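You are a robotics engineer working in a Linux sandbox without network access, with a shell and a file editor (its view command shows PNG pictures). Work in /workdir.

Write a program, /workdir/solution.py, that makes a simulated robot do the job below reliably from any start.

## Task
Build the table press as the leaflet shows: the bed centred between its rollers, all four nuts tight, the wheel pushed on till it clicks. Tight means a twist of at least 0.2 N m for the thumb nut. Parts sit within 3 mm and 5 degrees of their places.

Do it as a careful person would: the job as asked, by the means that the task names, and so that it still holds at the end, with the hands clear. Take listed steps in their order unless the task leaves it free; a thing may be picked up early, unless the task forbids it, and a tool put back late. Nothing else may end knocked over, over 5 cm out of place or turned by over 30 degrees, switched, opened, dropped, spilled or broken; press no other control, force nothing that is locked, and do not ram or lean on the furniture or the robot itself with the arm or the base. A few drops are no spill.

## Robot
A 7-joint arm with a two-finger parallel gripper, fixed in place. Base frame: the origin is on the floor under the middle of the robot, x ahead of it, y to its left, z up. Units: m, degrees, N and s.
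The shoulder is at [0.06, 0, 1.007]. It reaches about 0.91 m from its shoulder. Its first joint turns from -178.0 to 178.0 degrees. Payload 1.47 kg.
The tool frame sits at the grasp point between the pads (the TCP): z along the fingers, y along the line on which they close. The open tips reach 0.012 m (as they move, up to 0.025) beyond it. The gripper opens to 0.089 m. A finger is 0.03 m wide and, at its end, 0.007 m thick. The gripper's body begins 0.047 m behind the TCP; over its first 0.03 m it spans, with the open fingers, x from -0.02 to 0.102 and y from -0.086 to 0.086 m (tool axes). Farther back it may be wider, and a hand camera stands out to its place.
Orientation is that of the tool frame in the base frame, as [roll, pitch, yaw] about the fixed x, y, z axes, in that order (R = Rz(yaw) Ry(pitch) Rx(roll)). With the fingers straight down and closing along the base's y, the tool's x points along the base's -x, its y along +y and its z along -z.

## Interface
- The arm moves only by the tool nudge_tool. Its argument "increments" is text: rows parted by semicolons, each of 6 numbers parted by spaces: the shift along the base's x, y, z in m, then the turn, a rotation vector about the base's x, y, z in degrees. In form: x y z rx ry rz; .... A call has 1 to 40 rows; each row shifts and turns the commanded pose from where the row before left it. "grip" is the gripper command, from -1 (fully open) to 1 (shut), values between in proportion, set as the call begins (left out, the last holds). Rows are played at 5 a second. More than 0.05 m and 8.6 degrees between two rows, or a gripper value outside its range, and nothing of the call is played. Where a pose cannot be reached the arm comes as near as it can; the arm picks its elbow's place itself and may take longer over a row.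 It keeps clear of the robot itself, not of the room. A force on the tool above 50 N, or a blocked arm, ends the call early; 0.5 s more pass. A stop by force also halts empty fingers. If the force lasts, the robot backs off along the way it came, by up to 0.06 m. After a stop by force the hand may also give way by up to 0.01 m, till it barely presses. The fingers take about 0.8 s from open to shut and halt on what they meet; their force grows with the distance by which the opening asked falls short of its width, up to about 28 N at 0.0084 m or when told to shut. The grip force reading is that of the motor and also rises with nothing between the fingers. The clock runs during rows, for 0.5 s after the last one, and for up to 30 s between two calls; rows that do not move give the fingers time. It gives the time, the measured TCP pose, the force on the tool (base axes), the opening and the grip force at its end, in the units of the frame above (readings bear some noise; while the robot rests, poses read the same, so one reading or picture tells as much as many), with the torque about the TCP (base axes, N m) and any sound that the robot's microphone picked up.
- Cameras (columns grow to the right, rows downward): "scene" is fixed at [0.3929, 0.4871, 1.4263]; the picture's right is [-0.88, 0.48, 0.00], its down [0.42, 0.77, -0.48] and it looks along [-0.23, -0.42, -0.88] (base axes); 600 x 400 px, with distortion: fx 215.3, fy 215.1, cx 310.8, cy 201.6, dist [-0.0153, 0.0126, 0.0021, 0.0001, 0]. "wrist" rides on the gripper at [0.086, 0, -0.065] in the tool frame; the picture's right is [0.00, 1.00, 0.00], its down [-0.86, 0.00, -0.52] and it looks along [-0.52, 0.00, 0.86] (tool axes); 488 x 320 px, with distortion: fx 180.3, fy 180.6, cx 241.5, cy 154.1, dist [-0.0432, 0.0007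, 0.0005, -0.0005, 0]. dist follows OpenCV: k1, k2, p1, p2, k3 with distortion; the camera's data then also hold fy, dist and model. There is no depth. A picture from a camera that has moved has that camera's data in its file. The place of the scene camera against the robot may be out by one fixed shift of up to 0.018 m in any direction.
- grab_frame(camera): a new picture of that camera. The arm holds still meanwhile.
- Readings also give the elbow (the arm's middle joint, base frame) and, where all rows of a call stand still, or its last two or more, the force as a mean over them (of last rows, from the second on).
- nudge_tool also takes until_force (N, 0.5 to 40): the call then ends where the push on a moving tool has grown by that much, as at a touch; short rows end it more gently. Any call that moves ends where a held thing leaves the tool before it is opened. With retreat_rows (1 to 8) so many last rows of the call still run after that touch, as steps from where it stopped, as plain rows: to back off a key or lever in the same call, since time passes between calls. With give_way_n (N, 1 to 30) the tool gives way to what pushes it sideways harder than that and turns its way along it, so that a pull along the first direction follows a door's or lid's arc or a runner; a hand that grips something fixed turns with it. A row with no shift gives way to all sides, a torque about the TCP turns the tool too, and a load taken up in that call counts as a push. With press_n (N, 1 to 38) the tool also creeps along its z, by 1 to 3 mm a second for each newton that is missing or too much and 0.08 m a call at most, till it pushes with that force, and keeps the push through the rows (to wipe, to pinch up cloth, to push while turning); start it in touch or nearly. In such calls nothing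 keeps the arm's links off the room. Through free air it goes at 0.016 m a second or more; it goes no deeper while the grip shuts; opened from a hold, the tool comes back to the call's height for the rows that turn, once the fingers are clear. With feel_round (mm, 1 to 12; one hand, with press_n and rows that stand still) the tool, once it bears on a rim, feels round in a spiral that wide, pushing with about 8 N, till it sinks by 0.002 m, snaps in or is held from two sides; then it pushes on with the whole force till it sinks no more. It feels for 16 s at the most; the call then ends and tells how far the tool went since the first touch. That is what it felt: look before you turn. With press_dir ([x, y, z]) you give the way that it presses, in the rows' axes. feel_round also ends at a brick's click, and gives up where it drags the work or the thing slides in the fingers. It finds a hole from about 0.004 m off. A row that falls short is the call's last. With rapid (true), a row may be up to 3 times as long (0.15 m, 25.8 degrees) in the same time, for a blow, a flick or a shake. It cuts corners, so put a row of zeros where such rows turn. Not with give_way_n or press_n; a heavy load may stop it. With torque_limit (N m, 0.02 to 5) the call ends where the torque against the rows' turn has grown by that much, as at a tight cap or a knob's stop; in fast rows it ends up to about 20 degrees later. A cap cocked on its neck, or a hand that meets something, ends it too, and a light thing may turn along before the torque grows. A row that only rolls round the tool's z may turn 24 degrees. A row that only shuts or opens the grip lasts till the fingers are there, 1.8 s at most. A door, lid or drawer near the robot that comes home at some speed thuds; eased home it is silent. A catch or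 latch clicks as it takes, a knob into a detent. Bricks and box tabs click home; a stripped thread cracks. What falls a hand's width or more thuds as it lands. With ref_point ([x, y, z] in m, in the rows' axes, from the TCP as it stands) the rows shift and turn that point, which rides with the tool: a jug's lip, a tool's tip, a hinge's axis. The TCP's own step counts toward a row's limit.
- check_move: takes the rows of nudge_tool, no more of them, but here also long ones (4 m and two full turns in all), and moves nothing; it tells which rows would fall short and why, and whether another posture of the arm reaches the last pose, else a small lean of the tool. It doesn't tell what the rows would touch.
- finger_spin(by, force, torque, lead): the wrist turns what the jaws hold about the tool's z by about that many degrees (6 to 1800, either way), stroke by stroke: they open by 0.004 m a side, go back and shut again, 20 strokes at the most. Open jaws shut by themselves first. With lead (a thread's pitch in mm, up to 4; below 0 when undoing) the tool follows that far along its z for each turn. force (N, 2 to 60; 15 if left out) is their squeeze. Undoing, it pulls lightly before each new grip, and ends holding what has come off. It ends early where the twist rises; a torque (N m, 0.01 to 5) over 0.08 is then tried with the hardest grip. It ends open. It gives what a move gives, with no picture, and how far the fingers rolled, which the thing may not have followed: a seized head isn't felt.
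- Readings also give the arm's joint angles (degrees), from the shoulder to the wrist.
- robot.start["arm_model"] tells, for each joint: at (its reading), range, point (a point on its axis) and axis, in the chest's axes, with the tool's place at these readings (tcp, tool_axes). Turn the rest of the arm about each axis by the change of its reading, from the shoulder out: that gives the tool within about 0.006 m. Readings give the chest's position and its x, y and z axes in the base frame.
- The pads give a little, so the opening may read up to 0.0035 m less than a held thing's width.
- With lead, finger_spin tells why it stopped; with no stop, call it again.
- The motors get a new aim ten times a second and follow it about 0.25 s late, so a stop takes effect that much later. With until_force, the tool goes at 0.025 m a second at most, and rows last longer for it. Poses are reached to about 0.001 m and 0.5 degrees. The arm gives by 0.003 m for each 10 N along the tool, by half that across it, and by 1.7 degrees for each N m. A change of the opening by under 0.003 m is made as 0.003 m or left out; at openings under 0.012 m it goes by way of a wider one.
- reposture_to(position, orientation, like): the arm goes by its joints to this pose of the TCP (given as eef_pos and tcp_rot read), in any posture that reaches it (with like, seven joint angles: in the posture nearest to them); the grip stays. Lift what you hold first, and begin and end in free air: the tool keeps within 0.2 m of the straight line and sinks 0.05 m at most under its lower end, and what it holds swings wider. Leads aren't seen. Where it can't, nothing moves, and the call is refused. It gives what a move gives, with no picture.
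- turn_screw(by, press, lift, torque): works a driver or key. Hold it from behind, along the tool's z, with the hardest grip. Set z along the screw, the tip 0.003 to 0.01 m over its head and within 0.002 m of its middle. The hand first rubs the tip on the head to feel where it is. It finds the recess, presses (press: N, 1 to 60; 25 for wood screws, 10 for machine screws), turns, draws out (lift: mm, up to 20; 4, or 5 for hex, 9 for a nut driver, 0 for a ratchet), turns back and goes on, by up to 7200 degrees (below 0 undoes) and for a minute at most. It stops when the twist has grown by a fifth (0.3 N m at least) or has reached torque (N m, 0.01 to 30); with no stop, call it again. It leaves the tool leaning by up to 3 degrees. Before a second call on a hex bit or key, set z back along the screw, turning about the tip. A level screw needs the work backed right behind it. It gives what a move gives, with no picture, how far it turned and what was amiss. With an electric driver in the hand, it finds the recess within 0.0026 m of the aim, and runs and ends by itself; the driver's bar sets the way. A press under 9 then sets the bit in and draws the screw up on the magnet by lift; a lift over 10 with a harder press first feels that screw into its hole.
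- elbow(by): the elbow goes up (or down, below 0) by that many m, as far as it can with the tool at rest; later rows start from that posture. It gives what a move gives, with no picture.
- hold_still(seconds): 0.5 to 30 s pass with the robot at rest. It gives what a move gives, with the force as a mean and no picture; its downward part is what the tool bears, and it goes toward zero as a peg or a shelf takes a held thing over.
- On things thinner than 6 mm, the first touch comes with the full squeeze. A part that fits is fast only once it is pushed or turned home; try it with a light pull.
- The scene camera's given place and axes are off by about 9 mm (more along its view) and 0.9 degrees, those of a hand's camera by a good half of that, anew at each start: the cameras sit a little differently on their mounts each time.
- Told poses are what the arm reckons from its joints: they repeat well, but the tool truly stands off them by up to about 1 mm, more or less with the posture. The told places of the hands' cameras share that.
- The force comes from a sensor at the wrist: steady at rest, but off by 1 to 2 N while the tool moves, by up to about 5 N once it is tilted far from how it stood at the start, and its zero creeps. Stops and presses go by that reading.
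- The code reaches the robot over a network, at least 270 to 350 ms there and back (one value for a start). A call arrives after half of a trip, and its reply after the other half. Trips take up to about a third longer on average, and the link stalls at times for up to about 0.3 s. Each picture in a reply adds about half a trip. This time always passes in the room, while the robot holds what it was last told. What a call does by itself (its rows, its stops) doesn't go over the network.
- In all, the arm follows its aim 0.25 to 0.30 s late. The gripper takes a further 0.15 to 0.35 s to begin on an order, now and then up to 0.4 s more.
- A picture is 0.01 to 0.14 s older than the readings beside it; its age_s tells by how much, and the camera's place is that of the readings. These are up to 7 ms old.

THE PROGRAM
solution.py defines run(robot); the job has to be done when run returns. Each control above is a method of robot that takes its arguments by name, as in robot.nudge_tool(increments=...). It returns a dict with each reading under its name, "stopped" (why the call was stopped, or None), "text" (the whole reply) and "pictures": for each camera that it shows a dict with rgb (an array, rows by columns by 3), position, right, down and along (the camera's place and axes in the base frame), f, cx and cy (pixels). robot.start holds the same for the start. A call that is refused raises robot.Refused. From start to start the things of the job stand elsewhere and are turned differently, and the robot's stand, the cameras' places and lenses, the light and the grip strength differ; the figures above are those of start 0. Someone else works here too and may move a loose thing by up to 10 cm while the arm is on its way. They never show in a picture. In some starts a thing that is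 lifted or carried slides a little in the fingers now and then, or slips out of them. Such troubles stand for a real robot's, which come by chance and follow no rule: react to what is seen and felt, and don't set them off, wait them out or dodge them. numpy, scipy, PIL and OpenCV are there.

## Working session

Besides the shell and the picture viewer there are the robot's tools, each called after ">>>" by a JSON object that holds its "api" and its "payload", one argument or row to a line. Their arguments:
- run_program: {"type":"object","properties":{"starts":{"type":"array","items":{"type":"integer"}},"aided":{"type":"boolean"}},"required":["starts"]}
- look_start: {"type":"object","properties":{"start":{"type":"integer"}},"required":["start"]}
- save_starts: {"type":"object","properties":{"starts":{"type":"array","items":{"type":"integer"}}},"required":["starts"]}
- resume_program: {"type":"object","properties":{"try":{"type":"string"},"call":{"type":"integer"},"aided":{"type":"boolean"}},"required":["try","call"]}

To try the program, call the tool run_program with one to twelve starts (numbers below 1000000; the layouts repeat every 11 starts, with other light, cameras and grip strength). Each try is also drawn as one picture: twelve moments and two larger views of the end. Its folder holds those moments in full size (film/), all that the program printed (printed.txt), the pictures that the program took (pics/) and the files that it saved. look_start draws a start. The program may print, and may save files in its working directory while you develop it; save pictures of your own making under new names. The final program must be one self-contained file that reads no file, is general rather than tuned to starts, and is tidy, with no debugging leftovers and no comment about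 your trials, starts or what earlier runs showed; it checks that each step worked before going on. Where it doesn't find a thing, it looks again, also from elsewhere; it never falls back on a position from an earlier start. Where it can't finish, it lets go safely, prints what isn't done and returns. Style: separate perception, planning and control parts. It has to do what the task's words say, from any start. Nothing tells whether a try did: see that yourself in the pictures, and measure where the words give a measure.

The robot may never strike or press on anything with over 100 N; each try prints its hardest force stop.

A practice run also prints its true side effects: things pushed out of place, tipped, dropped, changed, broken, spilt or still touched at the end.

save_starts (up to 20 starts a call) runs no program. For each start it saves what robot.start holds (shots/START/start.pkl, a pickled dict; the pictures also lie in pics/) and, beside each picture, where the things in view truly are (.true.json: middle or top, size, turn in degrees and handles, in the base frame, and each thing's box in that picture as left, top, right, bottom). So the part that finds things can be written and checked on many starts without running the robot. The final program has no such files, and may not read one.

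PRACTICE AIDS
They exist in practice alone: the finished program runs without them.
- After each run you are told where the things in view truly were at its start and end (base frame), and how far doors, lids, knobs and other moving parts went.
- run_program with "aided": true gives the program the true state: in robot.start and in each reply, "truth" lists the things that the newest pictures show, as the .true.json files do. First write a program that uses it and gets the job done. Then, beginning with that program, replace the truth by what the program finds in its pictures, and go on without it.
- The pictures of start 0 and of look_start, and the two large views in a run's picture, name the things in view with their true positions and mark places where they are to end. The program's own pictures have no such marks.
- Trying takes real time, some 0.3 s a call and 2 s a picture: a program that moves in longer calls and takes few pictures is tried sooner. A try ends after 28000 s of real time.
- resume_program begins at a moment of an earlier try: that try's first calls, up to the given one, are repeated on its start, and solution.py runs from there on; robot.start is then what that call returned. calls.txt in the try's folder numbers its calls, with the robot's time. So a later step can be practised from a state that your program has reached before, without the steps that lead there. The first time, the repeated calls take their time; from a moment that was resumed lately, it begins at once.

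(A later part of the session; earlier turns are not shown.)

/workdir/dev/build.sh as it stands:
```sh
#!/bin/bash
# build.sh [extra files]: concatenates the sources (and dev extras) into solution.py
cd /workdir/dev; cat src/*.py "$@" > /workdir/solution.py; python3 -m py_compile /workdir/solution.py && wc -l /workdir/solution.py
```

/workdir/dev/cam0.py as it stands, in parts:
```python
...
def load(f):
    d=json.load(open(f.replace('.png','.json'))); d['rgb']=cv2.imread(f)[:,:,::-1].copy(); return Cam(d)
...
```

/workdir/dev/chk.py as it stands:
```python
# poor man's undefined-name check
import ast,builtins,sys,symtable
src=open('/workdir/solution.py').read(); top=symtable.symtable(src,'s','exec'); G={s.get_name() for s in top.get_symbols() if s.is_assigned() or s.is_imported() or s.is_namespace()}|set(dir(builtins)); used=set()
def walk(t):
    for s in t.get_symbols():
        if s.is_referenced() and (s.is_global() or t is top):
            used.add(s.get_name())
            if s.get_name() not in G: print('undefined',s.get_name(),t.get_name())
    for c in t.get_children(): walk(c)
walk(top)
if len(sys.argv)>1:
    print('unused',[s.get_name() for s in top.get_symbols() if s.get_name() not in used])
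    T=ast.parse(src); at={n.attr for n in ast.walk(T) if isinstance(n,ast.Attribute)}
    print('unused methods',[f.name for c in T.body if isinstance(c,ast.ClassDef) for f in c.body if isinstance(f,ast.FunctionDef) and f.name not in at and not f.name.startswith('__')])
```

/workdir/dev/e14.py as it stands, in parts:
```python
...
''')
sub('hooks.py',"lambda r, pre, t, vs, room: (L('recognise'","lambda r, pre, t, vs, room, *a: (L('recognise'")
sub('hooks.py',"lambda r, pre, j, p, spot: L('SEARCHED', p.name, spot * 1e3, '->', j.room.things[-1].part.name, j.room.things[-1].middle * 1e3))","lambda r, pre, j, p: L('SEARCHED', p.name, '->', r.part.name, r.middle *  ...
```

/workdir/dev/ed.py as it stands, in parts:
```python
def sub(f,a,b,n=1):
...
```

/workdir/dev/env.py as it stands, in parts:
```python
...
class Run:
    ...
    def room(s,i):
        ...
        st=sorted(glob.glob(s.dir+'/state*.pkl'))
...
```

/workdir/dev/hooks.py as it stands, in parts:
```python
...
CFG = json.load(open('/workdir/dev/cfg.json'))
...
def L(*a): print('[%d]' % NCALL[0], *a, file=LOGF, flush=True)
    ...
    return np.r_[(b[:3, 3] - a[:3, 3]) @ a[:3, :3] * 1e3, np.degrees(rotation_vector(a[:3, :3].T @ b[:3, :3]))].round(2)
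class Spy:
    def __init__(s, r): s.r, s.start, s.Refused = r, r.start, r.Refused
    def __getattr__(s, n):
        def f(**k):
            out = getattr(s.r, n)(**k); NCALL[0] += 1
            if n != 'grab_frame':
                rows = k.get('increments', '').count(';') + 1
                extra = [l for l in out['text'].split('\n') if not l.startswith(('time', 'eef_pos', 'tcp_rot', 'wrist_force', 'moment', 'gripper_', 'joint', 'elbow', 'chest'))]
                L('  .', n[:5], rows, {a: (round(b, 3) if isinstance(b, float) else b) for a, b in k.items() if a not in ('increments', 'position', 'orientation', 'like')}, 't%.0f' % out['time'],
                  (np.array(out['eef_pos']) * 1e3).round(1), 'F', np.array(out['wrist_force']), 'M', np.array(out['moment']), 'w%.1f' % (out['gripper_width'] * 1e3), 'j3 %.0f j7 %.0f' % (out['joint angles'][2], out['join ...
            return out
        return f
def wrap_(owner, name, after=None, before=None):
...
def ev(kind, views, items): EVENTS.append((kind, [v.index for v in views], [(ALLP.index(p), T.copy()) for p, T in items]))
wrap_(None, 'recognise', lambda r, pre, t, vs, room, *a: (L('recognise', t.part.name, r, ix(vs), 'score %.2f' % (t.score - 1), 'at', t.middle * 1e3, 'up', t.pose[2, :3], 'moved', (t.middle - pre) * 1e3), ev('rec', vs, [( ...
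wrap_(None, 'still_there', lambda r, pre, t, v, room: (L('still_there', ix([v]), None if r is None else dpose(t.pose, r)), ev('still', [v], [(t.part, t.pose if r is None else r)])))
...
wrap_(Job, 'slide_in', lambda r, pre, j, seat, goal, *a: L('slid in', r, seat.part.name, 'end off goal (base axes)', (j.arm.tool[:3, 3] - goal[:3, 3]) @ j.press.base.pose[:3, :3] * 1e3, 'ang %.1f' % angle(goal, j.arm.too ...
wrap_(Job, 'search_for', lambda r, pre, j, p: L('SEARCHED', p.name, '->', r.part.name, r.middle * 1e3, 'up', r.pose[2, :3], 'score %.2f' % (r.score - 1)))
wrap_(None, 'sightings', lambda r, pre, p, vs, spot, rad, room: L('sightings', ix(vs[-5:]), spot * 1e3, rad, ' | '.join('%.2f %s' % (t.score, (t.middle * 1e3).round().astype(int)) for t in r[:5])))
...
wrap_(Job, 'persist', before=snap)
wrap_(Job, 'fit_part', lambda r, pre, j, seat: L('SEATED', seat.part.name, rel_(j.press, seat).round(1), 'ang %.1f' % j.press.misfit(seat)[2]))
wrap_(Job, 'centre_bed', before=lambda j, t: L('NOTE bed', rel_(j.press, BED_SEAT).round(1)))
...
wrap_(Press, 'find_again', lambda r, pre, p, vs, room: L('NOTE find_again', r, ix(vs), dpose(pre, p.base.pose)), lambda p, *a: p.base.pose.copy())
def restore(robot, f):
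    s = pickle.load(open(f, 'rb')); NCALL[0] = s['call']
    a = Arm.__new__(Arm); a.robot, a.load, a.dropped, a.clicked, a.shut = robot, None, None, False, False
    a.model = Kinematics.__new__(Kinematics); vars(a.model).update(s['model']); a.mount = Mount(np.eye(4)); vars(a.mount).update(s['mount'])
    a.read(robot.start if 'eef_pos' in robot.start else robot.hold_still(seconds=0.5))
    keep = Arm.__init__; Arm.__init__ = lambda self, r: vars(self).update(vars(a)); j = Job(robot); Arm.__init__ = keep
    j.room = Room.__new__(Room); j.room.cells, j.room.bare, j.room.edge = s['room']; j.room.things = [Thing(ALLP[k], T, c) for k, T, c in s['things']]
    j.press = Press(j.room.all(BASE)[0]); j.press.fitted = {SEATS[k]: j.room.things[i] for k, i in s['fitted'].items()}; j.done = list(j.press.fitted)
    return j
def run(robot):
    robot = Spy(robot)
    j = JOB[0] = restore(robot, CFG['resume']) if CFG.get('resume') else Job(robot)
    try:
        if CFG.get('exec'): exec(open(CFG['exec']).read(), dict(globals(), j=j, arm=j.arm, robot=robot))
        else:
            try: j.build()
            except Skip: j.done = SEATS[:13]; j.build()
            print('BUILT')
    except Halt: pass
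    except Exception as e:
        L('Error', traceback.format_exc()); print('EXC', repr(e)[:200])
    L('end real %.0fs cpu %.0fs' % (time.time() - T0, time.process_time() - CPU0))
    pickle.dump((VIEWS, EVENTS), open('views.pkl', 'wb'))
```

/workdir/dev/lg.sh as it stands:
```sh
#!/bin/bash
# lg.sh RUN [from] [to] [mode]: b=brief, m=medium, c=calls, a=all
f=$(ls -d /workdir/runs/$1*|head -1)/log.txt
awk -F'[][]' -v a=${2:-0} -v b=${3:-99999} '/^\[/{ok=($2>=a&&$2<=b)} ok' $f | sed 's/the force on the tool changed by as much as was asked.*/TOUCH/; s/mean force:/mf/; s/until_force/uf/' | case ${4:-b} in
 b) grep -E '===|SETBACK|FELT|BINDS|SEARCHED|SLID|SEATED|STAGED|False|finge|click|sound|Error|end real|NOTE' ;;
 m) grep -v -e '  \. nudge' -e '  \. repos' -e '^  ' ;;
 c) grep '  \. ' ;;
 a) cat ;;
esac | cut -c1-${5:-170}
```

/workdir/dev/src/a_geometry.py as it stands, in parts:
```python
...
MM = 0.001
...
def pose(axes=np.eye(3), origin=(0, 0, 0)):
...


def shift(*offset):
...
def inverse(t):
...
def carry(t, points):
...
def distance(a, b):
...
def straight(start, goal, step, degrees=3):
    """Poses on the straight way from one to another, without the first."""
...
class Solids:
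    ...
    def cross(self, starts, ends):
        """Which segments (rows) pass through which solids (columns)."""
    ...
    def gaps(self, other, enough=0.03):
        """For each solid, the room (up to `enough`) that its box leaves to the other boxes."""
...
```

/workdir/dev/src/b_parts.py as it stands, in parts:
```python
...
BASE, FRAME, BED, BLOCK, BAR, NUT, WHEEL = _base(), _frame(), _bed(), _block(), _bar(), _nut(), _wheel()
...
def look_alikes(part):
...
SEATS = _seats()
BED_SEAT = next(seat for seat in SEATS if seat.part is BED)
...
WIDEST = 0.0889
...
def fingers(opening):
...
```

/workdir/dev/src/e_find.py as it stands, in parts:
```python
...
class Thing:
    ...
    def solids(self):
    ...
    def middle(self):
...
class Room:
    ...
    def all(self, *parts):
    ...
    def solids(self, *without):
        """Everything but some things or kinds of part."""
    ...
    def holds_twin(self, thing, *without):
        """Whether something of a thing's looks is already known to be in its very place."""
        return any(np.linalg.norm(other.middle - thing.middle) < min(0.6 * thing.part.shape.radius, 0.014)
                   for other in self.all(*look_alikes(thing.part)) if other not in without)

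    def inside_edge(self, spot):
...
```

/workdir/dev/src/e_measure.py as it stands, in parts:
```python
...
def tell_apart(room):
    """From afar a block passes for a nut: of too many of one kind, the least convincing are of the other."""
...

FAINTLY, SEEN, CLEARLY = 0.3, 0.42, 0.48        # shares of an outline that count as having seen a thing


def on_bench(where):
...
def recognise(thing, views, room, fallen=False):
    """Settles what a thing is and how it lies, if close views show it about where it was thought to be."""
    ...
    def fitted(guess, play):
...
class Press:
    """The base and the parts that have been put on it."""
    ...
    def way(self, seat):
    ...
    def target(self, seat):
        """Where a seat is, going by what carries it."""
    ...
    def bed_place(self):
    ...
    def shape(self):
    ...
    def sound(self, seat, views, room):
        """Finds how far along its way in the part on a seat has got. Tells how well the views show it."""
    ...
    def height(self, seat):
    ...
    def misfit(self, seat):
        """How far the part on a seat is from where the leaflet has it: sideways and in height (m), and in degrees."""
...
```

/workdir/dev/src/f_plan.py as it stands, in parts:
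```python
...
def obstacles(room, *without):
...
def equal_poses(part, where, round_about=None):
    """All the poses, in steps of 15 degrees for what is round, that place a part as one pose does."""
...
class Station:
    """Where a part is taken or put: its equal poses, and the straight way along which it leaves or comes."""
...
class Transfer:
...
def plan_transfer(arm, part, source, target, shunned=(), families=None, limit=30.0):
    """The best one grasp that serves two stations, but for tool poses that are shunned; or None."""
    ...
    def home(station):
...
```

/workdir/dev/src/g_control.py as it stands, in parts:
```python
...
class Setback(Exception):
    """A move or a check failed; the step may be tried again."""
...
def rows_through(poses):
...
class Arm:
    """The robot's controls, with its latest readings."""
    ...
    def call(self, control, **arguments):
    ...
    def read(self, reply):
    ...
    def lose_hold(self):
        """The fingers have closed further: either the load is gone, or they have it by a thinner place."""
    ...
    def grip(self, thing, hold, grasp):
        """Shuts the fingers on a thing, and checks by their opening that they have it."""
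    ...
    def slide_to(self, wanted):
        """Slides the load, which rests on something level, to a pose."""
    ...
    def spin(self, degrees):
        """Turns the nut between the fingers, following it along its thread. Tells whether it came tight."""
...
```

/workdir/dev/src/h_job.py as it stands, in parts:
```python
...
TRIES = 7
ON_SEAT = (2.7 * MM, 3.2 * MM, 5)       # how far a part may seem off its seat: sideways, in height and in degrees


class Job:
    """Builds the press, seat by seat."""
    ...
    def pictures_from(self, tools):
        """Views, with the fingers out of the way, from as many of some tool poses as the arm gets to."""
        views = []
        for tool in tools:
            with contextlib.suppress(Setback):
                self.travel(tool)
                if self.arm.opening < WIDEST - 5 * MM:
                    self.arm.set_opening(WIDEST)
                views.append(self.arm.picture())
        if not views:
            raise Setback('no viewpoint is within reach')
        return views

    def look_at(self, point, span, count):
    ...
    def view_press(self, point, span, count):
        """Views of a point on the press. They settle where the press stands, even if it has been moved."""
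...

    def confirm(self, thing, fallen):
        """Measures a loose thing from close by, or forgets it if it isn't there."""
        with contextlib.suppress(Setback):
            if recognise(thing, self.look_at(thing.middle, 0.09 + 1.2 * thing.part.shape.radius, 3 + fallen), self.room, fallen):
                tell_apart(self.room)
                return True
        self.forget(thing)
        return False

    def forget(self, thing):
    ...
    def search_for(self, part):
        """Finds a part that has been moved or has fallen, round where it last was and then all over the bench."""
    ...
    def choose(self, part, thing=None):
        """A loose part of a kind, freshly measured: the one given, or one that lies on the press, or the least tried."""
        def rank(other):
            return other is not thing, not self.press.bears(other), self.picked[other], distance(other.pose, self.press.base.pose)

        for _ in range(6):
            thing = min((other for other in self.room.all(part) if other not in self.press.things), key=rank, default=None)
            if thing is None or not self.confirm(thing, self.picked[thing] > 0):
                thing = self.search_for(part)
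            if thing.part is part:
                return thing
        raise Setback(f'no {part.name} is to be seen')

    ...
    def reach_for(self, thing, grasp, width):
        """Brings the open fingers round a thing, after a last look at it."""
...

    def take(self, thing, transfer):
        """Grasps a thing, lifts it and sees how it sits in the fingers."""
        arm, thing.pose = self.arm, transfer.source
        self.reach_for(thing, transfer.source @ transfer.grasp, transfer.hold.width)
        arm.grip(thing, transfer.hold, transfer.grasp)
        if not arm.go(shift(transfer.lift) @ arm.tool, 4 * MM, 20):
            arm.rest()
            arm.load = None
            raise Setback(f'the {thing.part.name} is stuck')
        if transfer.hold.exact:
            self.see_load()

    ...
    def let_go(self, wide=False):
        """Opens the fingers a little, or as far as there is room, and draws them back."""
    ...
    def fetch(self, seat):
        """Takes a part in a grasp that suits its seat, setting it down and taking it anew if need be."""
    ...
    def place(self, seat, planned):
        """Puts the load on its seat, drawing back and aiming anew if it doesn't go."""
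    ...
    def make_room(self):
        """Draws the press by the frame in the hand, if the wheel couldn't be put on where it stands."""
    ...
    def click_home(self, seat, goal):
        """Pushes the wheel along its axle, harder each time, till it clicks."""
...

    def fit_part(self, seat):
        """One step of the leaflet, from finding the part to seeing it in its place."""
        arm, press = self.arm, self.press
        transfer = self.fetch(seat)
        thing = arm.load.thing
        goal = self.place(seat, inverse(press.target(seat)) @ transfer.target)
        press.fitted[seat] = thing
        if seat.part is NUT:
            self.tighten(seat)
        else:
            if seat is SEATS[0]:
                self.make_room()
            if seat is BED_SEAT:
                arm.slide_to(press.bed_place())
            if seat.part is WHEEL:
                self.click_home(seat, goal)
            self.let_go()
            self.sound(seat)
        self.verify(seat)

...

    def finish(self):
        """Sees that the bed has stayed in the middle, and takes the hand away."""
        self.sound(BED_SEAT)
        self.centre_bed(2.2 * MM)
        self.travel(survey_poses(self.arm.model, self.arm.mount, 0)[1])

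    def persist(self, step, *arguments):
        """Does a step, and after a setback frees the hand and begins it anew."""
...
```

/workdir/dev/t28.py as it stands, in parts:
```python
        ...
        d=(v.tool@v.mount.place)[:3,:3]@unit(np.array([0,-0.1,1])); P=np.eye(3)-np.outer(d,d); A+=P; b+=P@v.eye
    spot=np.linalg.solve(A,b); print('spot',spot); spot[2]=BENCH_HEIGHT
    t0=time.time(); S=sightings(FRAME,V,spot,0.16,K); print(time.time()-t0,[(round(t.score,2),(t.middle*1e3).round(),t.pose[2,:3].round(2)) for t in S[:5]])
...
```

View /workdir/pics/a.png

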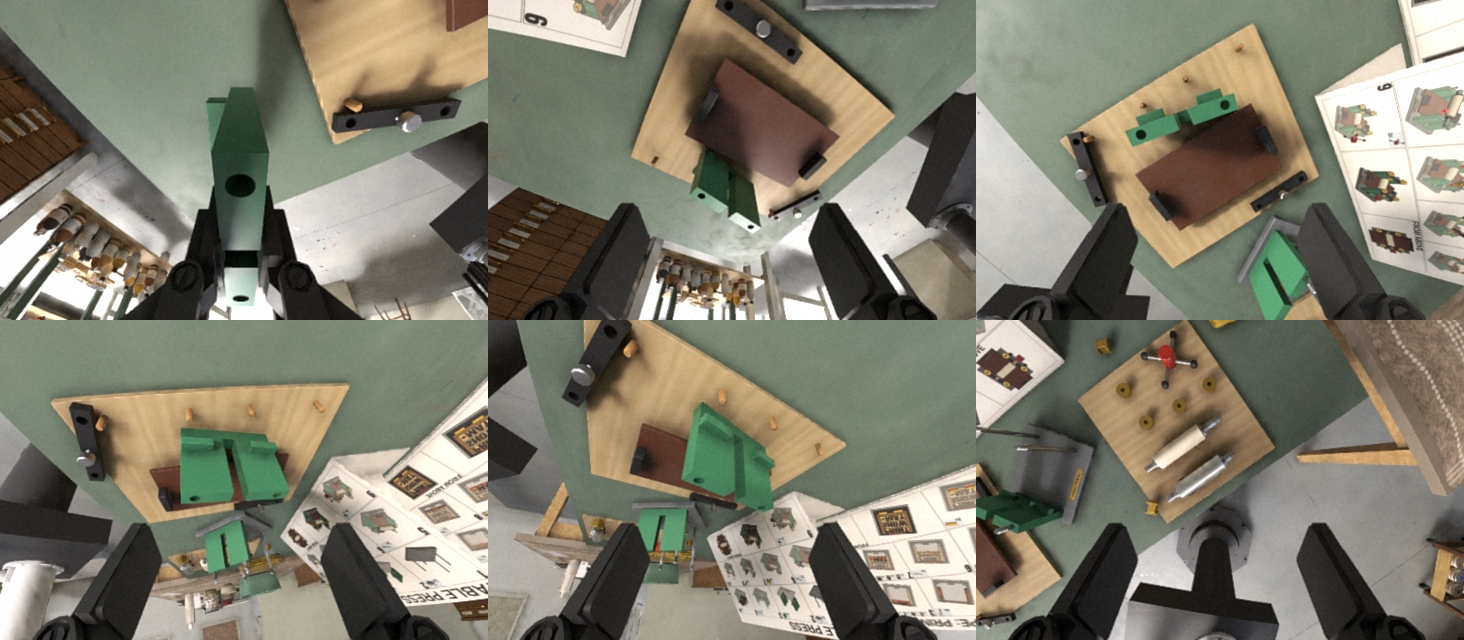

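```bash
cd /workdir/dev && cat > e15.py <<'E'
from ed import sub
sub('e_f','''        return any(np.linalg.norm(other.middle - thing.middle) < min(0.6 * thing.part.shape.radius, 0.014)
                   for other in self.all(*look_alikes(thing.part)) if other not in without)''',
'''        return any(np.linalg.norm(other.middle - thing.middle) < min(0.6 * thing.part.shape.radius, 0.014)
                   or thing.solids.gaps(other.solids).min() < -8 * MM
                   for other in self.all(*look_alikes(thing.part)) if other not in without)''')
E
cat ed.py; python3 e15.py; sed -i 's/spot=np.linalg.solve(A,b);/spot=np.r_[R.meta[idx[0]]["pos"][:2]*0+([0.215,0.61] if "22" in run[4:] else [-0.02,0.54]),0];/' t28.py; timeout 500 python3 t28.py; sed -n 1,304p src/a_geometry.py | grep -n "def \|^class "; grep -n "def \|^class " src/c_camera.py src/d_fit.py
```

```text
def sub(f,a,b,n=1):
    f='/workdir/dev/'+(f if '.' in f else __import__('glob').glob('/workdir/dev/src/'+f+'*.py')[0][len('/workdir/dev/'):])
    s=open(f).read(); assert s.count(a)>=1,(f,a[:80]); assert n==0 or s.count(a)==1,('many',f,a[:80]); open(f,'w').write(s.replace(a,b))
022_start22 [31, 32, 33, 34, 35] 1
spot [0.215 0.61  0.   ]
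24.09020757675171 [(np.float64(0.65), array([152., 636., 794.]), array([-0., -0.,  1.])), (np.float64(0.59), array([158., 627., 794.]), array([ 0., -0.,  1.])), (np.float64(0.53), array([158., 627., 794.]), array([-0., -0., -1.])), (np.float64(0.52), array([152., 636., 794.]), array([-0.,  0., -1.])), (np.float64(0.46), array([152., 636., 794.]), array([-0., -0.,  1.]))]
022_start23 [21, 22, 23, 24, 25] 1
spot [-0.02  0.54  0.  ]
23.47428321838379 [(np.float64(0.55), array([-23., 541., 785.]), array([-0., -0.,  1.])), (np.float64(0.55), array([-23., 541., 785.]), array([-0., -0.,  1.])), (np.float64(0.46), array([-23., 541., 785.]), array([-0., -0.,  1.])), (np.float64(0.46), array([-29., 550., 785.]), array([-0.,  0.,  1.])), (np.float64(0.43), array([-29., 550., 785.]), array([-0., -0., -1.]))]
32:def unit(v):
37:def pose(axes=np.eye(3), origin=(0, 0, 0)):
43:def shift(*offset):
47:def turn(axis, degrees, about=(0, 0, 0)):
52:def inverse(t):
56:def carry(t, points):
60:def rotation_vector(axes):
64:def twist(step, about=(0, 0, 0)):
69:def distance(a, b):
73:def angle(a, b):
77:def angle_of(u, v):
81:def aligning(u, v, about=(0, 0, 0)):
89:def blend(a, b, share):
94:def straight(start, goal, step, degrees=3):
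100:def heading(v):
104:def wrap(degrees):
111:class Solids:
114:    def __init__(self, kind=(), centre=(), axes=(), half=()):
120:    def __len__(self):
123:    def __getitem__(self, which):
126:    def __add__(self, other):
129:    def at(self, t):
132:    def at_each(self, poses):
137:    def boxed(self):
145:    def grown(self, by):
148:    def extent(self, direction):
155:    def cross(self, starts, ends):
176:    def hide(self, points, eye):
180:    def contain(self, points):
183:    def gaps(self, other, enough=0.03):
205:def joined(sets):
210:def box(x, y, z):
216:def rod(start, end, diameter):
223:def ball(centre, diameter):
227:def spread(half, spacing):
233:def ring(radius, spacing):
238:class Shape:
241:    def __init__(self, solids, holes=(), spacing=2):
254:    def _creases(self, solid, hollow=False):
270:    def lines(self, eye):
299:    def seen_lines(self, eye):
src/c_camera.py:26:class Mount:
src/c_camera.py:29:    def __init__(self, told):
src/c_camera.py:33:    def balance(self, views):
src/c_camera.py:44:def camera_pose(picture):
src/c_camera.py:49:class View:
src/c_camera.py:52:    def __init__(self, picture, mount, position, opening, load=Solids()):
src/c_camera.py:68:    def likeness(self, colour, pixels):
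src/c_camera.py:77:    def past_hand(self, pixels):
src/c_camera.py:85:    def edge_field(self, blur):
src/c_camera.py:97:    def camera(self):
src/c_camera.py:101:    def eye(self):
src/c_camera.py:104:    def project(self, points):
src/c_camera.py:115:    def rays(self, pixels):
src/c_camera.py:120:    def inside(self, pixels, margin=3):
src/c_camera.py:124:def sample(image, pixels):
src/c_camera.py:132:def edges_across(view, pixels, normals, reach):
src/d_fit.py:6:class Body:
src/d_fit.py:15:    def __post_init__(self):
src/d_fit.py:18:    def pose_in(self, view):
src/d_fit.py:21:    def pull(self):
src/d_fit.py:27:def visible_lines(shape, where, view, screen, margin):
src/d_fit.py:39:def pixel_gradient(view, points):
src/d_fit.py:45:class EdgeMatch:
src/d_fit.py:48:    def __init__(self, body, view, screen, reach):
src/d_fit.py:55:    def misses(self, tolerance):
src/d_fit.py:64:    def equations(self, tolerance):
src/d_fit.py:83:def pull_towards(current, expected, play, middle=np.zeros(3), pivot=np.zeros(3), axes=np.eye(3)):
src/d_fit.py:91:def fit(bodies, views, screen=Solids(), reaches=(6, 4, 2.5), calibrate=False):
src/d_fit.py:124:def lying_poses(part, ups=None):
src/d_fit.py:137:def outline_scores(shape, where, offsets, views, screen, tolerance, held=False):
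src/d_fit.py:153:def fineness(part):
src/d_fit.py:158:def best_outlined(part, poses, offsets, views, screen, keep):
src/d_fit.py:165:def search(part, views, spot, window, screen, ups, keep):
src/d_fit.py:173:def distinct(part, poses, count, degrees):
src/d_fit.py:186:def nearest_alike(part, where, wanted):
src/d_fit.py:195:def mismatch(part, where, wanted):
```

```bash
cd /workdir/dev && for s in 22 23 24 25 28 32; do echo "-- $s"; grep -h -E "SLID|end real|slipped|shifted" /workdir/runs/022_start$s/log.txt | cut -c1-150 | head -12; done; grep -l slipped /workdir/runs/*/log.txt; n=$(grep -m1 slipped /workdir/runs/022_start28/log.txt | sed 's/\[\([0-9]*\).*/\1/'); ./lg.sh 022_start28 $((n-9)) $n a 190;  ./lg.sh 022_start23 47 52 a 190
```

```text
-- 22
[96] SETBACK the side frame slipped out of the fingers
[745] end real 1522s cpu 301s
-- 23
[52] SETBACK the side frame slipped out of the fingers
[187] held v70 sup 0.72 n 173 SLID d [ 0.68 -0.18  3.45] [ 0.19 -2.87 -0.49]
[959] end real 1931s cpu 376s
-- 24
[1352] end real 3327s cpu 846s
-- 25
[99] held v31 sup 0.75 n 184 SLID d [-1.36 -0.34  4.31] [0.3  0.48 0.38]
[584] end real 2839s cpu 163s
-- 28
[156] held v40 sup 0.57 n 151 SLID d [-0.78 -0.11 -1.91] [-0.01  0.63  0.11]
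[233] held v59 sup 0.68 n 171 SLID d [-0.36 -0.11  3.25] [ 0.01  1.14 -0.07]
[593] SETBACK the star wheel slipped out of the fingers
[708] end real 3032s cpu 170s
-- 32
[579] end real 2761s cpu 138s
/workdir/runs/019_start3/log.txt
/workdir/runs/022_start22/log.txt
/workdir/runs/022_start23/log.txt
/workdir/runs/022_start28/log.txt
[584] still_there v142 [ 0.29 -0.23  0.24  0.04 -0.03 -0.18]
[585]   . nudge 3 {'uf': 6} t2288 [659.3 -58.1 780.1] F [ 1.9  0.7 -2.4] M [-0.38  0.08 -0.29] w36.5 j3 -4 j7 137 
[586]   . nudge 16 {'uf': 5} t2292 [659.8 -85.8 770.4] F [ 2.   0.6 -2.3] M [-0.36  0.09 -0.31] w36.5 j3 -4 j7 138 
[587]   . nudge 1 {'grip': 1.0} t2294 [659.8 -85.7 770.5] F [ 2.3  0.8 -2.4] M [-0.39  0.1  -0.32] w28.1 j3 -4 j7 138 mf [2.17, 0.65, -2.37]
[588]   . nudge 4 {} t2296 [659.8 -85.7 770.5] F [ 2.3  0.7 -2.5] M [-0.38  0.09 -0.32] w28.1 j3 -4 j7 138 mf [2.27, 0.78, -2.4]
[589]   . nudge 9 {'uf': 20} t2298 [659.3 -86.6 800. ] F [ 1.8  0.7 -3.6] M [-0.4   0.07 -0.29] w28.1 j3 -4 j7 136 
[590] held v143 sup 0.72 n 130  d [-0.37  0.01 -0.28] [-0.28  0.29 -0.14]
[591]   . nudge 8 {} t2302 [659.4 -86.6 936.1] F [ 1.9  0.9 -3.4] M [-0.39  0.07 -0.29] w28.1 j3 -5 j7 126 
[592]   . nudge 34 {'uf': 12} t2320 [554.  298.6 924.2] F [ 0.4  0.3 -0.8] M [-0.07  0.06  0.  ] w0.0 j3 34 j7 51 heard: thud | stopped in row 24: the held thing left the tool; the commanded
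[593]   . nudge 4 {} t2321 [554.  298.6 924.2] F [ 0.5  0.1 -0.7] M [-0.03  0.07 -0.01] w0.0 j3 34 j7 51 mf [0.41, 0.29, -0.77]
[593] SETBACK the star wheel slipped out of the fingers
[47]   . nudge 3 {'uf': 6} t148 [-24.7 545.8 853.4] F [ 0.  -0.1  0.2] M [ 0.01 -0.01  0.  ] w23.9 j3 28 j7 78 
[48]   . nudge 17 {'uf': 5} t152 [-24.7 546.  822.8] F [-0.1  0.   0.2] M [ 0.   -0.02  0.  ] w23.9 j3 27 j7 79 
[49]   . nudge 1 {'grip': 1.0} t154 [-24.4 546.5 823.1] F [0.2 0.3 0.5] M [-0.02 -0.05 -0.04] w16.0 j3 27 j7 79 mf [0.09, 0.2, 0.24]
[50]   . nudge 4 {} t156 [-24.6 546.3 823.1] F [0.7 0.1 1. ] M [ 0.1  -0.26 -0.06] w16.0 j3 27 j7 79 mf [0.49, 0.38, 0.53]
[51]   . nudge 9 {'uf': 20} t158 [-24.8 546.6 854.5] F [-0.4  0.4  2.2] M [ 0.    0.02 -0.02] w0.0 j3 28 j7 78 stopped in row 9: the held thing left the tool; the commanded pose is now the m
[52]   . nudge 4 {} t160 [-24.8 546.5 854.4] F [-0.1  0.  -0.1] M [ 0.   -0.02 -0.01] w0.0 j3 28 j7 78 mf [-0.11, 0.06, 0.27]
[52] SETBACK the side frame slipped out of the fingers
```

```bash
cd /workdir/dev && python3 -c "
import json
t=json.load(open('/workdir/runs/009_start0/truth.json'))
for x in t[:40]: print({k:v for k,v in x.items() if k!='box'})
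" | cut -c1-230 | head -30; sed -n 120,198p src/d_fit.py
```

```text
{'name': 'press base', 'centre': [0.414, 0.412, 0.805], 'size': [0.17, 0.15, 0.129], 'yaw': -10.0, 'tilt': 0, 'foot_top_z': [0.74, 0.869]}
{'name': 'side frame', 'centre': [-0.025, 0.656, 0.785], 'size': [0.027, 0.108, 0.09], 'yaw': 106.0, 'tilt': 0, 'foot_top_z': [0.74, 0.83]}
{'name': 'side frame', 'centre': [0.191, 0.697, 0.793], 'size': [0.027, 0.108, 0.09], 'yaw': 138.0, 'tilt': 0, 'foot_top_z': [0.748, 0.838]}
{'name': 'bare roller', 'centre': [0.467, 0.104, 0.764], 'size': [0.032, 0.032, 0.156], 'yaw': 46.0, 'tilt': 90, 'foot_top_z': [0.748, 0.78]}
{'name': 'felted roller', 'centre': [0.523, 0.147, 0.764], 'size': [0.032, 0.032, 0.176], 'yaw': 46.0, 'tilt': 90, 'foot_top_z': [0.748, 0.78]}
{'name': 'press bed', 'centre': [0.211, 0.566, 0.772], 'size': [0.112, 0.19, 0.024], 'yaw': -45.0, 'tilt': 0, 'foot_top_z': [0.76, 0.784]}
{'name': 'bearing block', 'centre': [0.39, 0.186, 0.759], 'size': [0.023, 0.022, 0.022], 'yaw': 180.0, 'tilt': 0, 'foot_top_z': [0.748, 0.77]}
{'name': 'bridge bar', 'centre': [0.042, 0.528, 0.761], 'size': [0.016, 0.108, 0.026], 'yaw': 25.0, 'tilt': 0, 'foot_top_z': [0.748, 0.774]}
{'name': 'bearing block', 'centre': [0.684, 0.336, 0.751], 'size': [0.023, 0.022, 0.022], 'yaw': 110.0, 'tilt': 0, 'foot_top_z': [0.74, 0.762]}
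{'name': 'bridge bar', 'centre': [0.335, 0.549, 0.761], 'size': [0.016, 0.108, 0.026], 'yaw': -45.0, 'tilt': 0, 'foot_top_z': [0.748, 0.774]}
{'name': 'thumb nut', 'centre': [0.603, 0.278, 0.755], 'size': [0.027, 0.027, 0.015], 'yaw': -44.0, 'tilt': 0, 'foot_top_z': [0.748, 0.763]}
{'name': 'thumb nut', 'centre': [0.551, 0.225, 0.755], 'size': [0.027, 0.027, 0.015], 'yaw': -44.0, 'tilt': 0, 'foot_top_z': [0.748, 0.763]}
{'name': 'thumb nut', 'centre': [0.592, 0.167, 0.755], 'size': [0.027, 0.027, 0.015], 'yaw': -44.0, 'tilt': 0, 'foot_top_z': [0.748, 0.763]}
{'name': 'thumb nut', 'centre': [0.642, 0.118, 0.755], 'size': [0.027, 0.027, 0.015], 'yaw': -44.0, 'tilt': 0, 'foot_top_z': [0.748, 0.763]}
{'name': 'star wheel', 'centre': [0.676, 0.203, 0.765], 'size': [0.084, 0.084, 0.034], 'yaw': -44.0, 'tilt': 0, 'foot_top_z': [0.748, 0.782]}
{'name': 'roller board', 'centre': [0.562, 0.172, 0.747], 'size': [0.27, 0.31, 0.015], 'yaw': -44.0, 'tilt': 0, 'foot_top_z': [0.74, 0.755]}
{'name': 'frame board', 'centre': [0.203, 0.575, 0.753], 'size': [0.27, 0.31, 0.026], 'yaw': -45.0, 'tilt': 0, 'foot_top_z': [0.74, 0.766]}
{'name': 'press leaflet', 'centre': [0.566, 0.635, 0.873], 'size': [0.42, 0.193, 0.265], 'yaw': -45.0, 'tilt': 0, 'foot_top_z': [0.74, 1.005]}


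# ---- searching for a part's pose ----

def lying_poses(part, ups=None):
    """Every way in which a part can lie, with its middle over the origin and its underside at height zero."""
    poses = []
    for up in ups or part.ups:
        lying = aligning(up, Z) @ shift(-part.shape.middle)
        lying = shift(0, 0, part.shape.solids.at(lying).extent(-Z)) @ lying
        period = 360 // sum(angle_of(t[:3, :3] @ up, up) < 1 for t in part.alike)
        if part.round_about is not None and abs(part.round_about @ up) > 0.9:
            period = 1
        poses += [turn(Z, yaw) @ lying for yaw in np.arange(0, period, 7.5)]
    return poses


def outline_scores(shape, where, offsets, views, screen, tolerance, held=False):
    """How well edges in the views run along the shape's outline, for each of many shifts of one pose."""
    total, weight = np.zeros(len(offsets)), 15.0
    for view in views:
        points, pixels, normals, outline = visible_lines(shape, where, view, screen if held else screen + view.load, 2)
        keep = np.flatnonzero(outline)
        keep = keep[::len(keep) // 90 + 1]
        if len(keep):
            blur = tolerance * view.focal[0] / np.linalg.norm(points.mean(0) - view.eye)
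            places = pixels[keep] + np.einsum('nij,oj->oni', pixel_gradient(view, points[keep]), offsets)
            nx, ny = normals[keep].T
            total += (sample(view.edge_field(blur), places) * np.c_[nx * nx - ny * ny, 2 * nx * ny]).sum((1, 2))
            weight += len(keep)
    return total / weight


def fineness(part):
    """How far an edge may be off and still count in a search."""
    return max(0.055 * part.shape.radius, 1.2 * MM)


def best_outlined(part, poses, offsets, views, screen, keep):
    """Those few of some poses, each shifted by the best of some offsets, that the views' edges speak for most."""
    scores = [outline_scores(part.shape, where, offsets, views, screen, fineness(part)) for where in poses]
    order = sorted(range(len(poses)), key=lambda k: -scores[k].max())
    return distinct(part, (shift(offsets[scores[k].argmax()]) @ poses[k] for k in order), keep, 20)


def search(part, views, spot, window, screen, ups, keep):
    """The likeliest poses of a part that lies level on the bench or a board, within `window` of a spot."""
    steps = spread(window + fineness(part), max(1.2 * fineness(part), window / 12))
    offsets = np.array([(x, y, h - part.heights[0]) for x in steps for y in steps for h in part.heights])
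    poses = [shift(spot[0], spot[1], part.heights[0]) @ lying for lying in lying_poses(part, ups)]
    return best_outlined(part, poses, offsets, views, screen, keep)


def distinct(part, poses, count, degrees):
    """The first few poses that differ from each other by some angle, or by a shift of the same size."""
    arms = part.shape.radius * (np.eye(3) if part.round_about is None else part.round_about[None])
    marks, kept, taken = part.shape.middle + np.vstack([arms, -arms]), [], np.zeros((0, 2 * len(arms), 3))
    for where in poses:
        if (np.linalg.norm(taken - carry(where, marks), axis=-1).max(1) > np.radians(degrees) * part.shape.radius).all():
            kept.append(where)
            taken = np.concatenate([taken, [carry(where @ t, marks) for t in part.alike]])
        if len(kept) == count:
            break
    return kept


def nearest_alike(part, where, wanted):
    """The same placing of a part, described by the pose that is nearest to the wanted one."""
    options = [where @ t for t in part.alike]
    if part.round_about is not None:
        options = [pose((aligning(wanted[:3, :3] @ part.round_about, t[:3, :3] @ part.round_about) @ wanted)[:3, :3], t[:3, 3])
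                   for t in options]
    return min(options, key=lambda t: angle(t, wanted))


def mismatch(part, where, wanted):
    """How far (m, degrees) a part is from a pose."""
    where = nearest_alike(part, where, wanted)
    return float(np.linalg.norm(carry(where, part.shape.middle) - carry(wanted, part.shape.middle))), angle(where, wanted)
```

```bash
cd /workdir/dev && cat > e16.py <<'E'
from ed import sub
import re
sub('h_','''        with contextlib.suppress(Setback):
            if recognise(thing, self.look_at(thing.middle, 0.09 + 1.2 * thing.part.shape.radius, 3 + fallen), self.room, fallen):
                tell_apart(self.room)
                return True
''','''        with contextlib.suppress(Setback):
            views = self.look_at(thing.middle, 0.09 + 1.2 * thing.part.shape.radius, 3 + fallen)
            if recognise(thing, views, self.room, fallen):
                for other in self.loose() if fallen else ():
                    if other is not thing and thing.solids.gaps(other.solids).min() < 0.025:
                        recognise(other, views, self.room)
                tell_apart(self.room)
                return True
''')
sub('h_','''    def confirm(self, thing, fallen):
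        """Measures a loose thing from close by, or forgets it if it isn't there."""''','''    def loose(self):
        return [thing for thing in self.room.things if thing.part.holds and thing not in self.press.things]

    def confirm(self, thing, fallen):
        """Measures a loose thing from close by, and what it may have knocked in a fall; or forgets it if it isn't there."""''')
sub('h_','''(other for other in self.room.all(part) if other not in self.press.things)''','''(other for other in self.loose() if other.part is part)''')
s=open('/workdir/dev/src/h_job.py').read()
a=s.index('    def fit_part(self, seat):'); b=s.index('    def finish(self):')
s=s[:a]+'''    def take_again(self, seat):
        """Takes hold of the part on a seat. Gives the tool's pose at which it will be home."""
        arm, press, thing = self.arm, self.press, self.press.fitted[seat]
        here = Station(equal_poses(seat.part, thing.pose), 0 * Z, obstacles(self.room, thing), True, seat.part is NUT)
        transfer = plan_transfer(arm.model, seat.part, here, here)
        if transfer is None:
            raise Setback(f'no grasp suits the {seat.part.name} on its seat')
        self.grasp(thing, transfer)
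        return shift(-press.height(seat) * press.way(seat)) @ arm.tool

    def centre_bed(self, tolerance):
        """Shifts the bed by a handle till it lies in the middle."""
        for _ in range(3):
            if self.press.misfit(BED_SEAT)[0] < tolerance:
                return
            try:
                self.take_again(BED_SEAT)
                self.arm.slide_to(self.press.bed_place())
            finally:
                self.let_go()
            self.sound(BED_SEAT)

    def secure(self, seat, goal):
        """Does what is left to do once the part in the fingers is on its seat, lets go and checks it."""
        if seat.part is NUT:
            self.tighten(seat)
        else:
            if seat is SEATS[0]:
                self.make_room()
            if seat is BED_SEAT:
                self.arm.slide_to(self.press.bed_place())
            if seat.part is WHEEL:
                self.click_home(seat, goal)
            self.let_go()
            self.sound(seat)
        if seat is BED_SEAT:
            self.centre_bed(1.2 * MM)
        if not self.press.is_home(seat):
            raise Setback(f'the {seat.part.name} is off its seat')

    def stays_on(self, seat, thing):
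        """Whether a part that was left or dropped over its seat is seen to be on it."""
        press = self.press
        off = press.target(seat)[:3, 3] - thing.pose[:3, 3]
        if np.linalg.norm(np.cross(off, press.way(seat))) < 6 * MM:
            press.fitted[seat], thing.pose = thing, shift(off) @ thing.pose
            with contextlib.suppress(Setback):
                self.sound(seat)
                if seat.part in (NUT, WHEEL) or press.is_home(seat):
                    return True
            del press.fitted[seat]
        return False

    def fit(self, seat):
        """One step of the leaflet, from finding the part, wherever an earlier try has left it, to seeing it in its place."""
        arm, press = self.arm, self.press
        fallen, arm.dropped = arm.dropped, None
        left = press.fitted.pop(seat, fallen)
        if left and self.stays_on(seat, left):
            return self.secure(seat, self.take_again(seat))
        if fallen:
            self.forget(fallen)
            self.search_for(fallen.part)
        if self.shaken:
            self.view_press(press.base.middle, 0.24, 2)
        transfer = self.fetch(seat)
        goal = self.place(seat, inverse(press.target(seat)) @ transfer.target)
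        press.fitted[seat] = arm.load.thing
        return self.secure(seat, goal)

'''+s[b:]
open('/workdir/dev/src/h_job.py','w').write(s)
sub('h_','''    def take(self, thing, transfer):
        """Grasps a thing, lifts it and sees how it sits in the fingers."""
        arm, thing.pose = self.arm, transfer.source
        self.reach_for(thing, transfer.source @ transfer.grasp, transfer.hold.width)
        arm.grip(thing, transfer.hold, transfer.grasp)
''','''    def grasp(self, thing, transfer):
        thing.pose = transfer.source
        self.reach_for(thing, transfer.source @ transfer.grasp, transfer.hold.width)
        self.arm.grip(thing, transfer.hold, transfer.grasp)

    def take(self, thing, transfer):
        """Grasps a thing, lifts it and sees how it sits in the fingers."""
        arm = self.arm
        self.grasp(thing, transfer)
''')
sub('h_','''ON_SEAT = (2.7 * MM, 3.2 * MM, 5)       # how far a part may seem off its seat: sideways, in height and in degrees
''','')
sub('e_m','''FAINTLY, SEEN, CLEARLY = 0.3, 0.42, 0.48        # shares of an outline that count as having seen a thing
''','''FAINTLY, SEEN, CLEARLY = 0.3, 0.42, 0.48        # shares of an outline that count as having seen a thing
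ON_SEAT = (2.7 * MM, 3.2 * MM, 5)               # how far a part may seem off its seat: sideways, in height and in degrees
''')
s=open('/workdir/dev/src/e_measure.py').read().rstrip('\n')+'''

    def is_home(self, seat):
        return not np.greater(self.misfit(seat), ON_SEAT).any()
'''
open('/workdir/dev/src/e_measure.py','w').write(s)

sub('hooks.py',"wrap_(Job, 'fit_part', lambda r, pre, j, seat: L(","wrap_(Job, 'secure', lambda r, pre, j, seat, g: L(")
sub('hooks.py',"out = getattr(s.r, n)(**k); NCALL[0] += 1","out = getattr(s.r, n)(**k); NCALL[0] += 1\n            if n == 'grab_frame' and out.get('truth'): TRUTH[:] = out['truth']")
sub('hooks.py',"class Spy:","""TRUTH = []
def truth_of(t):
    c = [x for x in TRUTH if x['name'].split()[-1] == t.part.name.split()[-1] and 'centre' in x]
    if not c: return ''
    x = min(c, key=lambda x: np.linalg.norm(x['centre'] - t.middle))
    return 'TRUE d%s tilt %s' % (((x['centre'] - t.middle) * 1e3).round().astype(int), x.get('tilt'))
class Spy:""")
sub('hooks.py',"'moved', (t.middle - pre) * 1e3), ev(","'moved', (t.middle - pre) * 1e3, truth_of(t)), ev(")
sub('hooks.py',"'score %.2f' % (r.score - 1)))","'score %.2f' % (r.score - 1), truth_of(r)))")
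sub('hooks.py',"def restore(robot, f):",'''DROP = dict(pending=False, budget=None, rng=None)
if CFG.get('drops'):
    TRIES = 4
    def _arm_drop(legs, pre, *a):
        if DROP['pending'] and legs and JOB[0].arm.load:
            DROP['budget'] = DROP['rng'].uniform(0.03, 0.97) * sum(distance(p, q) for leg in legs for p, q in zip(leg, leg[1:])); DROP['pending'] = False
    wrap_(None, 'plan_route', _arm_drop)
    _play = Arm.play
    def play(self, poses, **o):
        if DROP['budget'] is None or not self.load: return _play(self, poses, **o)
        cum = np.cumsum([distance(p, q) for p, q in zip([self.tool, *poses], poses)])
        if cum[-1] < DROP['budget']:
            DROP['budget'] -= cum[-1]; return _play(self, poses, **o)
        k = int(np.argmax(cum >= DROP['budget'])); DROP['budget'] = None
        if k: _play(self, poses[:k])
        rest = [self.tool, *poses[k:k + 3]]; rest = [rest[0], *(s for p, q in zip(rest, rest[1:]) for s in straight(p, q, 0.048, 8.4))]
        L('NOTE DROP', self.load.thing.part.name, 'at', (self.load.thing.middle * 1e3).round(), 'in base', (carry(inverse(JOB[0].press.base.pose), self.load.thing.middle) * 1e3).round())
        self.read(self.call('nudge_tool', increments=rows_through(rest), grip=1 - 2 * min(self.load.width + 0.007, WIDEST) / WIDEST))
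        self.read(self.call('nudge_tool', increments='0 0 0 0 0 0', grip=1))
        if self.opening < self.load.width - 3 * MM: self.lose_hold()
        return _play(self, poses[k + 2:] or poses[-1:], **o)
    Arm.play = play
    def tighten(self, seat):
        self.arm.spin(400); self.let_go(); self.press.fitted[seat].pose = self.press.target(seat); self.sound(seat)
    Job.tighten = tighten
    _home = Press.is_home
    Press.is_home = lambda p, seat: seat.part is NUT or _home(p, seat)
    def build(self):
        DROP['rng'] = np.random.default_rng(CFG['drops'] + int(abs(self.arm.angles).sum() * 1000))
        if self.press is None: self.persist(self.survey)
        for seat in SEATS[len(self.done):]:
            k = SEATS.index(seat)
            if any(c not in self.press.fitted for c in seat.carriers): continue
            DROP['pending'], DROP['budget'] = DROP['rng'].random() < CFG.get('odds', {}).get(str(k), 1), None
            try: self.persist(self.fit, seat); self.done.append(seat)
            except Setback: L('NOTE GAVE UP', k, seat.part.name); print('GAVE UP', k); self.press.fitted.pop(seat, None); self.arm.dropped = None
        DROP['pending'] = False
        if BED_SEAT in self.press.fitted: self.persist(self.finish)
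    Job.build = build
def restore(robot, f):''')
E
python3 e16.py && python3 chk.py; ./build.sh hooks.py; sed -n '/def search_for/,/^$/p' src/h_job.py
```

```text
2548 /workdir/solution.py
    def search_for(self, part):
        """Finds a part that has been moved or has fallen, round where it last was and then all over the bench."""
        arm, room = self.arm, self.room
        spot, views, refuted = np.r_[self.last_seen.get(part, self.press.base.middle)[:2], BENCH_HEIGHT], [], []
        for sweep, radius in enumerate((0.16, 0.45, 1.2, 1.2)):
            views += self.pictures_from(survey_poses(arm.model, arm.mount, sweep - 1)) if sweep else self.look_at(spot, 0.28, 5)
            for thing in sightings(part, views, spot, radius, room):
                if len(refuted) < 3 * sweep + 3 and all(np.linalg.norm(thing.middle - place) > 0.02 for place in refuted):
                    refuted.append(thing.middle)
                    room.things.append(thing)
                    if self.confirm(thing, True):
                        self.last_seen.pop(part, None)
                        return thing
        raise Setback(f'the {part.name} is not to be found')
```

```bash
cd /workdir/dev && cat > e17.py <<'E'
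from ed import sub
sub('h_','''            return self.secure(seat, self.take_again(seat))
''','''            if seat is SEATS[0] or seat.part is NUT or (seat.part is WHEEL and not arm.clicked):
                self.secure(seat, self.take_again(seat))
            return
''')
sub('h_','''        return self.secure(seat, goal)
''','''        self.secure(seat, goal)
''')
E
python3 e17.py; for r in /workdir/runs/01[6-9]* /workdir/runs/02*; do echo $(basename $r) $(grep -m1 '=== seat 0' $r/log.txt 2>/dev/null) $(grep 'end real' $r/log.txt 2>/dev/null); done; uptime; free -g | head -2; df -h /workdir | tail -1
```

```text
016_start0 [38] === seat 0 side frame real 97s cpu 42s [329] end real 760s cpu 78s
017_start0 [437] end real 1382s cpu 29s
018_start0 [471] end real 964s cpu 4s
019_start1 [39] === seat 0 side frame real 305s cpu 59s [653] end real 1939s cpu 130s
019_start3 [37] === seat 0 side frame real 300s cpu 61s [502] end real 1666s cpu 154s
019_start4 [42] === seat 0 side frame real 311s cpu 60s [421] end real 1352s cpu 110s
019_start5 [40] === seat 0 side frame real 315s cpu 62s [543] end real 1729s cpu 123s
019_start6 [41] === seat 0 side frame real 303s cpu 58s [268] end real 917s cpu 95s
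019_start7 [40] === seat 0 side frame real 304s cpu 60s [482] end real 1630s cpu 147s
019_start8 [41] === seat 0 side frame real 314s cpu 63s [515] end real 1647s cpu 126s
019_start9 [43] === seat 0 side frame real 312s cpu 60s [438] end real 1396s cpu 110s
020_start0 [20] end real 17s cpu 0s
021_start2
022_start22 [37] === seat 0 side frame real 224s cpu 53s [745] end real 1522s cpu 301s
022_start23 [36] === seat 0 side frame real 235s cpu 54s [959] end real 1931s cpu 376s
022_start24 [39] === seat 0 side frame real 235s cpu 55s [1352] end real 3327s cpu 846s
022_start25 [39] === seat 0 side frame real 238s cpu 53s [584] end real 2839s cpu 163s
022_start28 [39] === seat 0 side frame real 241s cpu 54s [708] end real 3032s cpu 170s
022_start32 [39] === seat 0 side frame real 232s cpu 50s [579] end real 2761s cpu 138s
 01:22:51 up 10:49,  0 users,  load average: 0.16, 0.43, 0.49
               total        used        free      shared  buff/cache   available
Mem:               3           0           3           0           0           3
/dev/vda        252G  2.9G   79G   4% /
```

```bash
cd /workdir/dev && python3 - <<'E'
from ed import sub
sub('hooks.py',"L('end real %.0fs cpu %.0fs' % (time.time() - T0, time.process_time() - CPU0))","L('end real %.0fs cpu %.0fs rss %d MB' % (time.time() - T0, time.process_time() - CPU0, __import__('resource').getrusage(0).ru_maxrss // 1024))")
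E
echo '{"drops": 1, "odds": {"0":0.5,"1":0.6,"2":0.6,"3":0.8,"4":0.6,"5":0.6,"6":0.6,"7":0.6,"8":0.6,"9":0.5,"10":0.5,"11":0.5,"12":0.5,"13":1}}' > cfg.json; python3 chk.py; ./build.sh hooks.py
```

```text
2550 /workdir/solution.py
```

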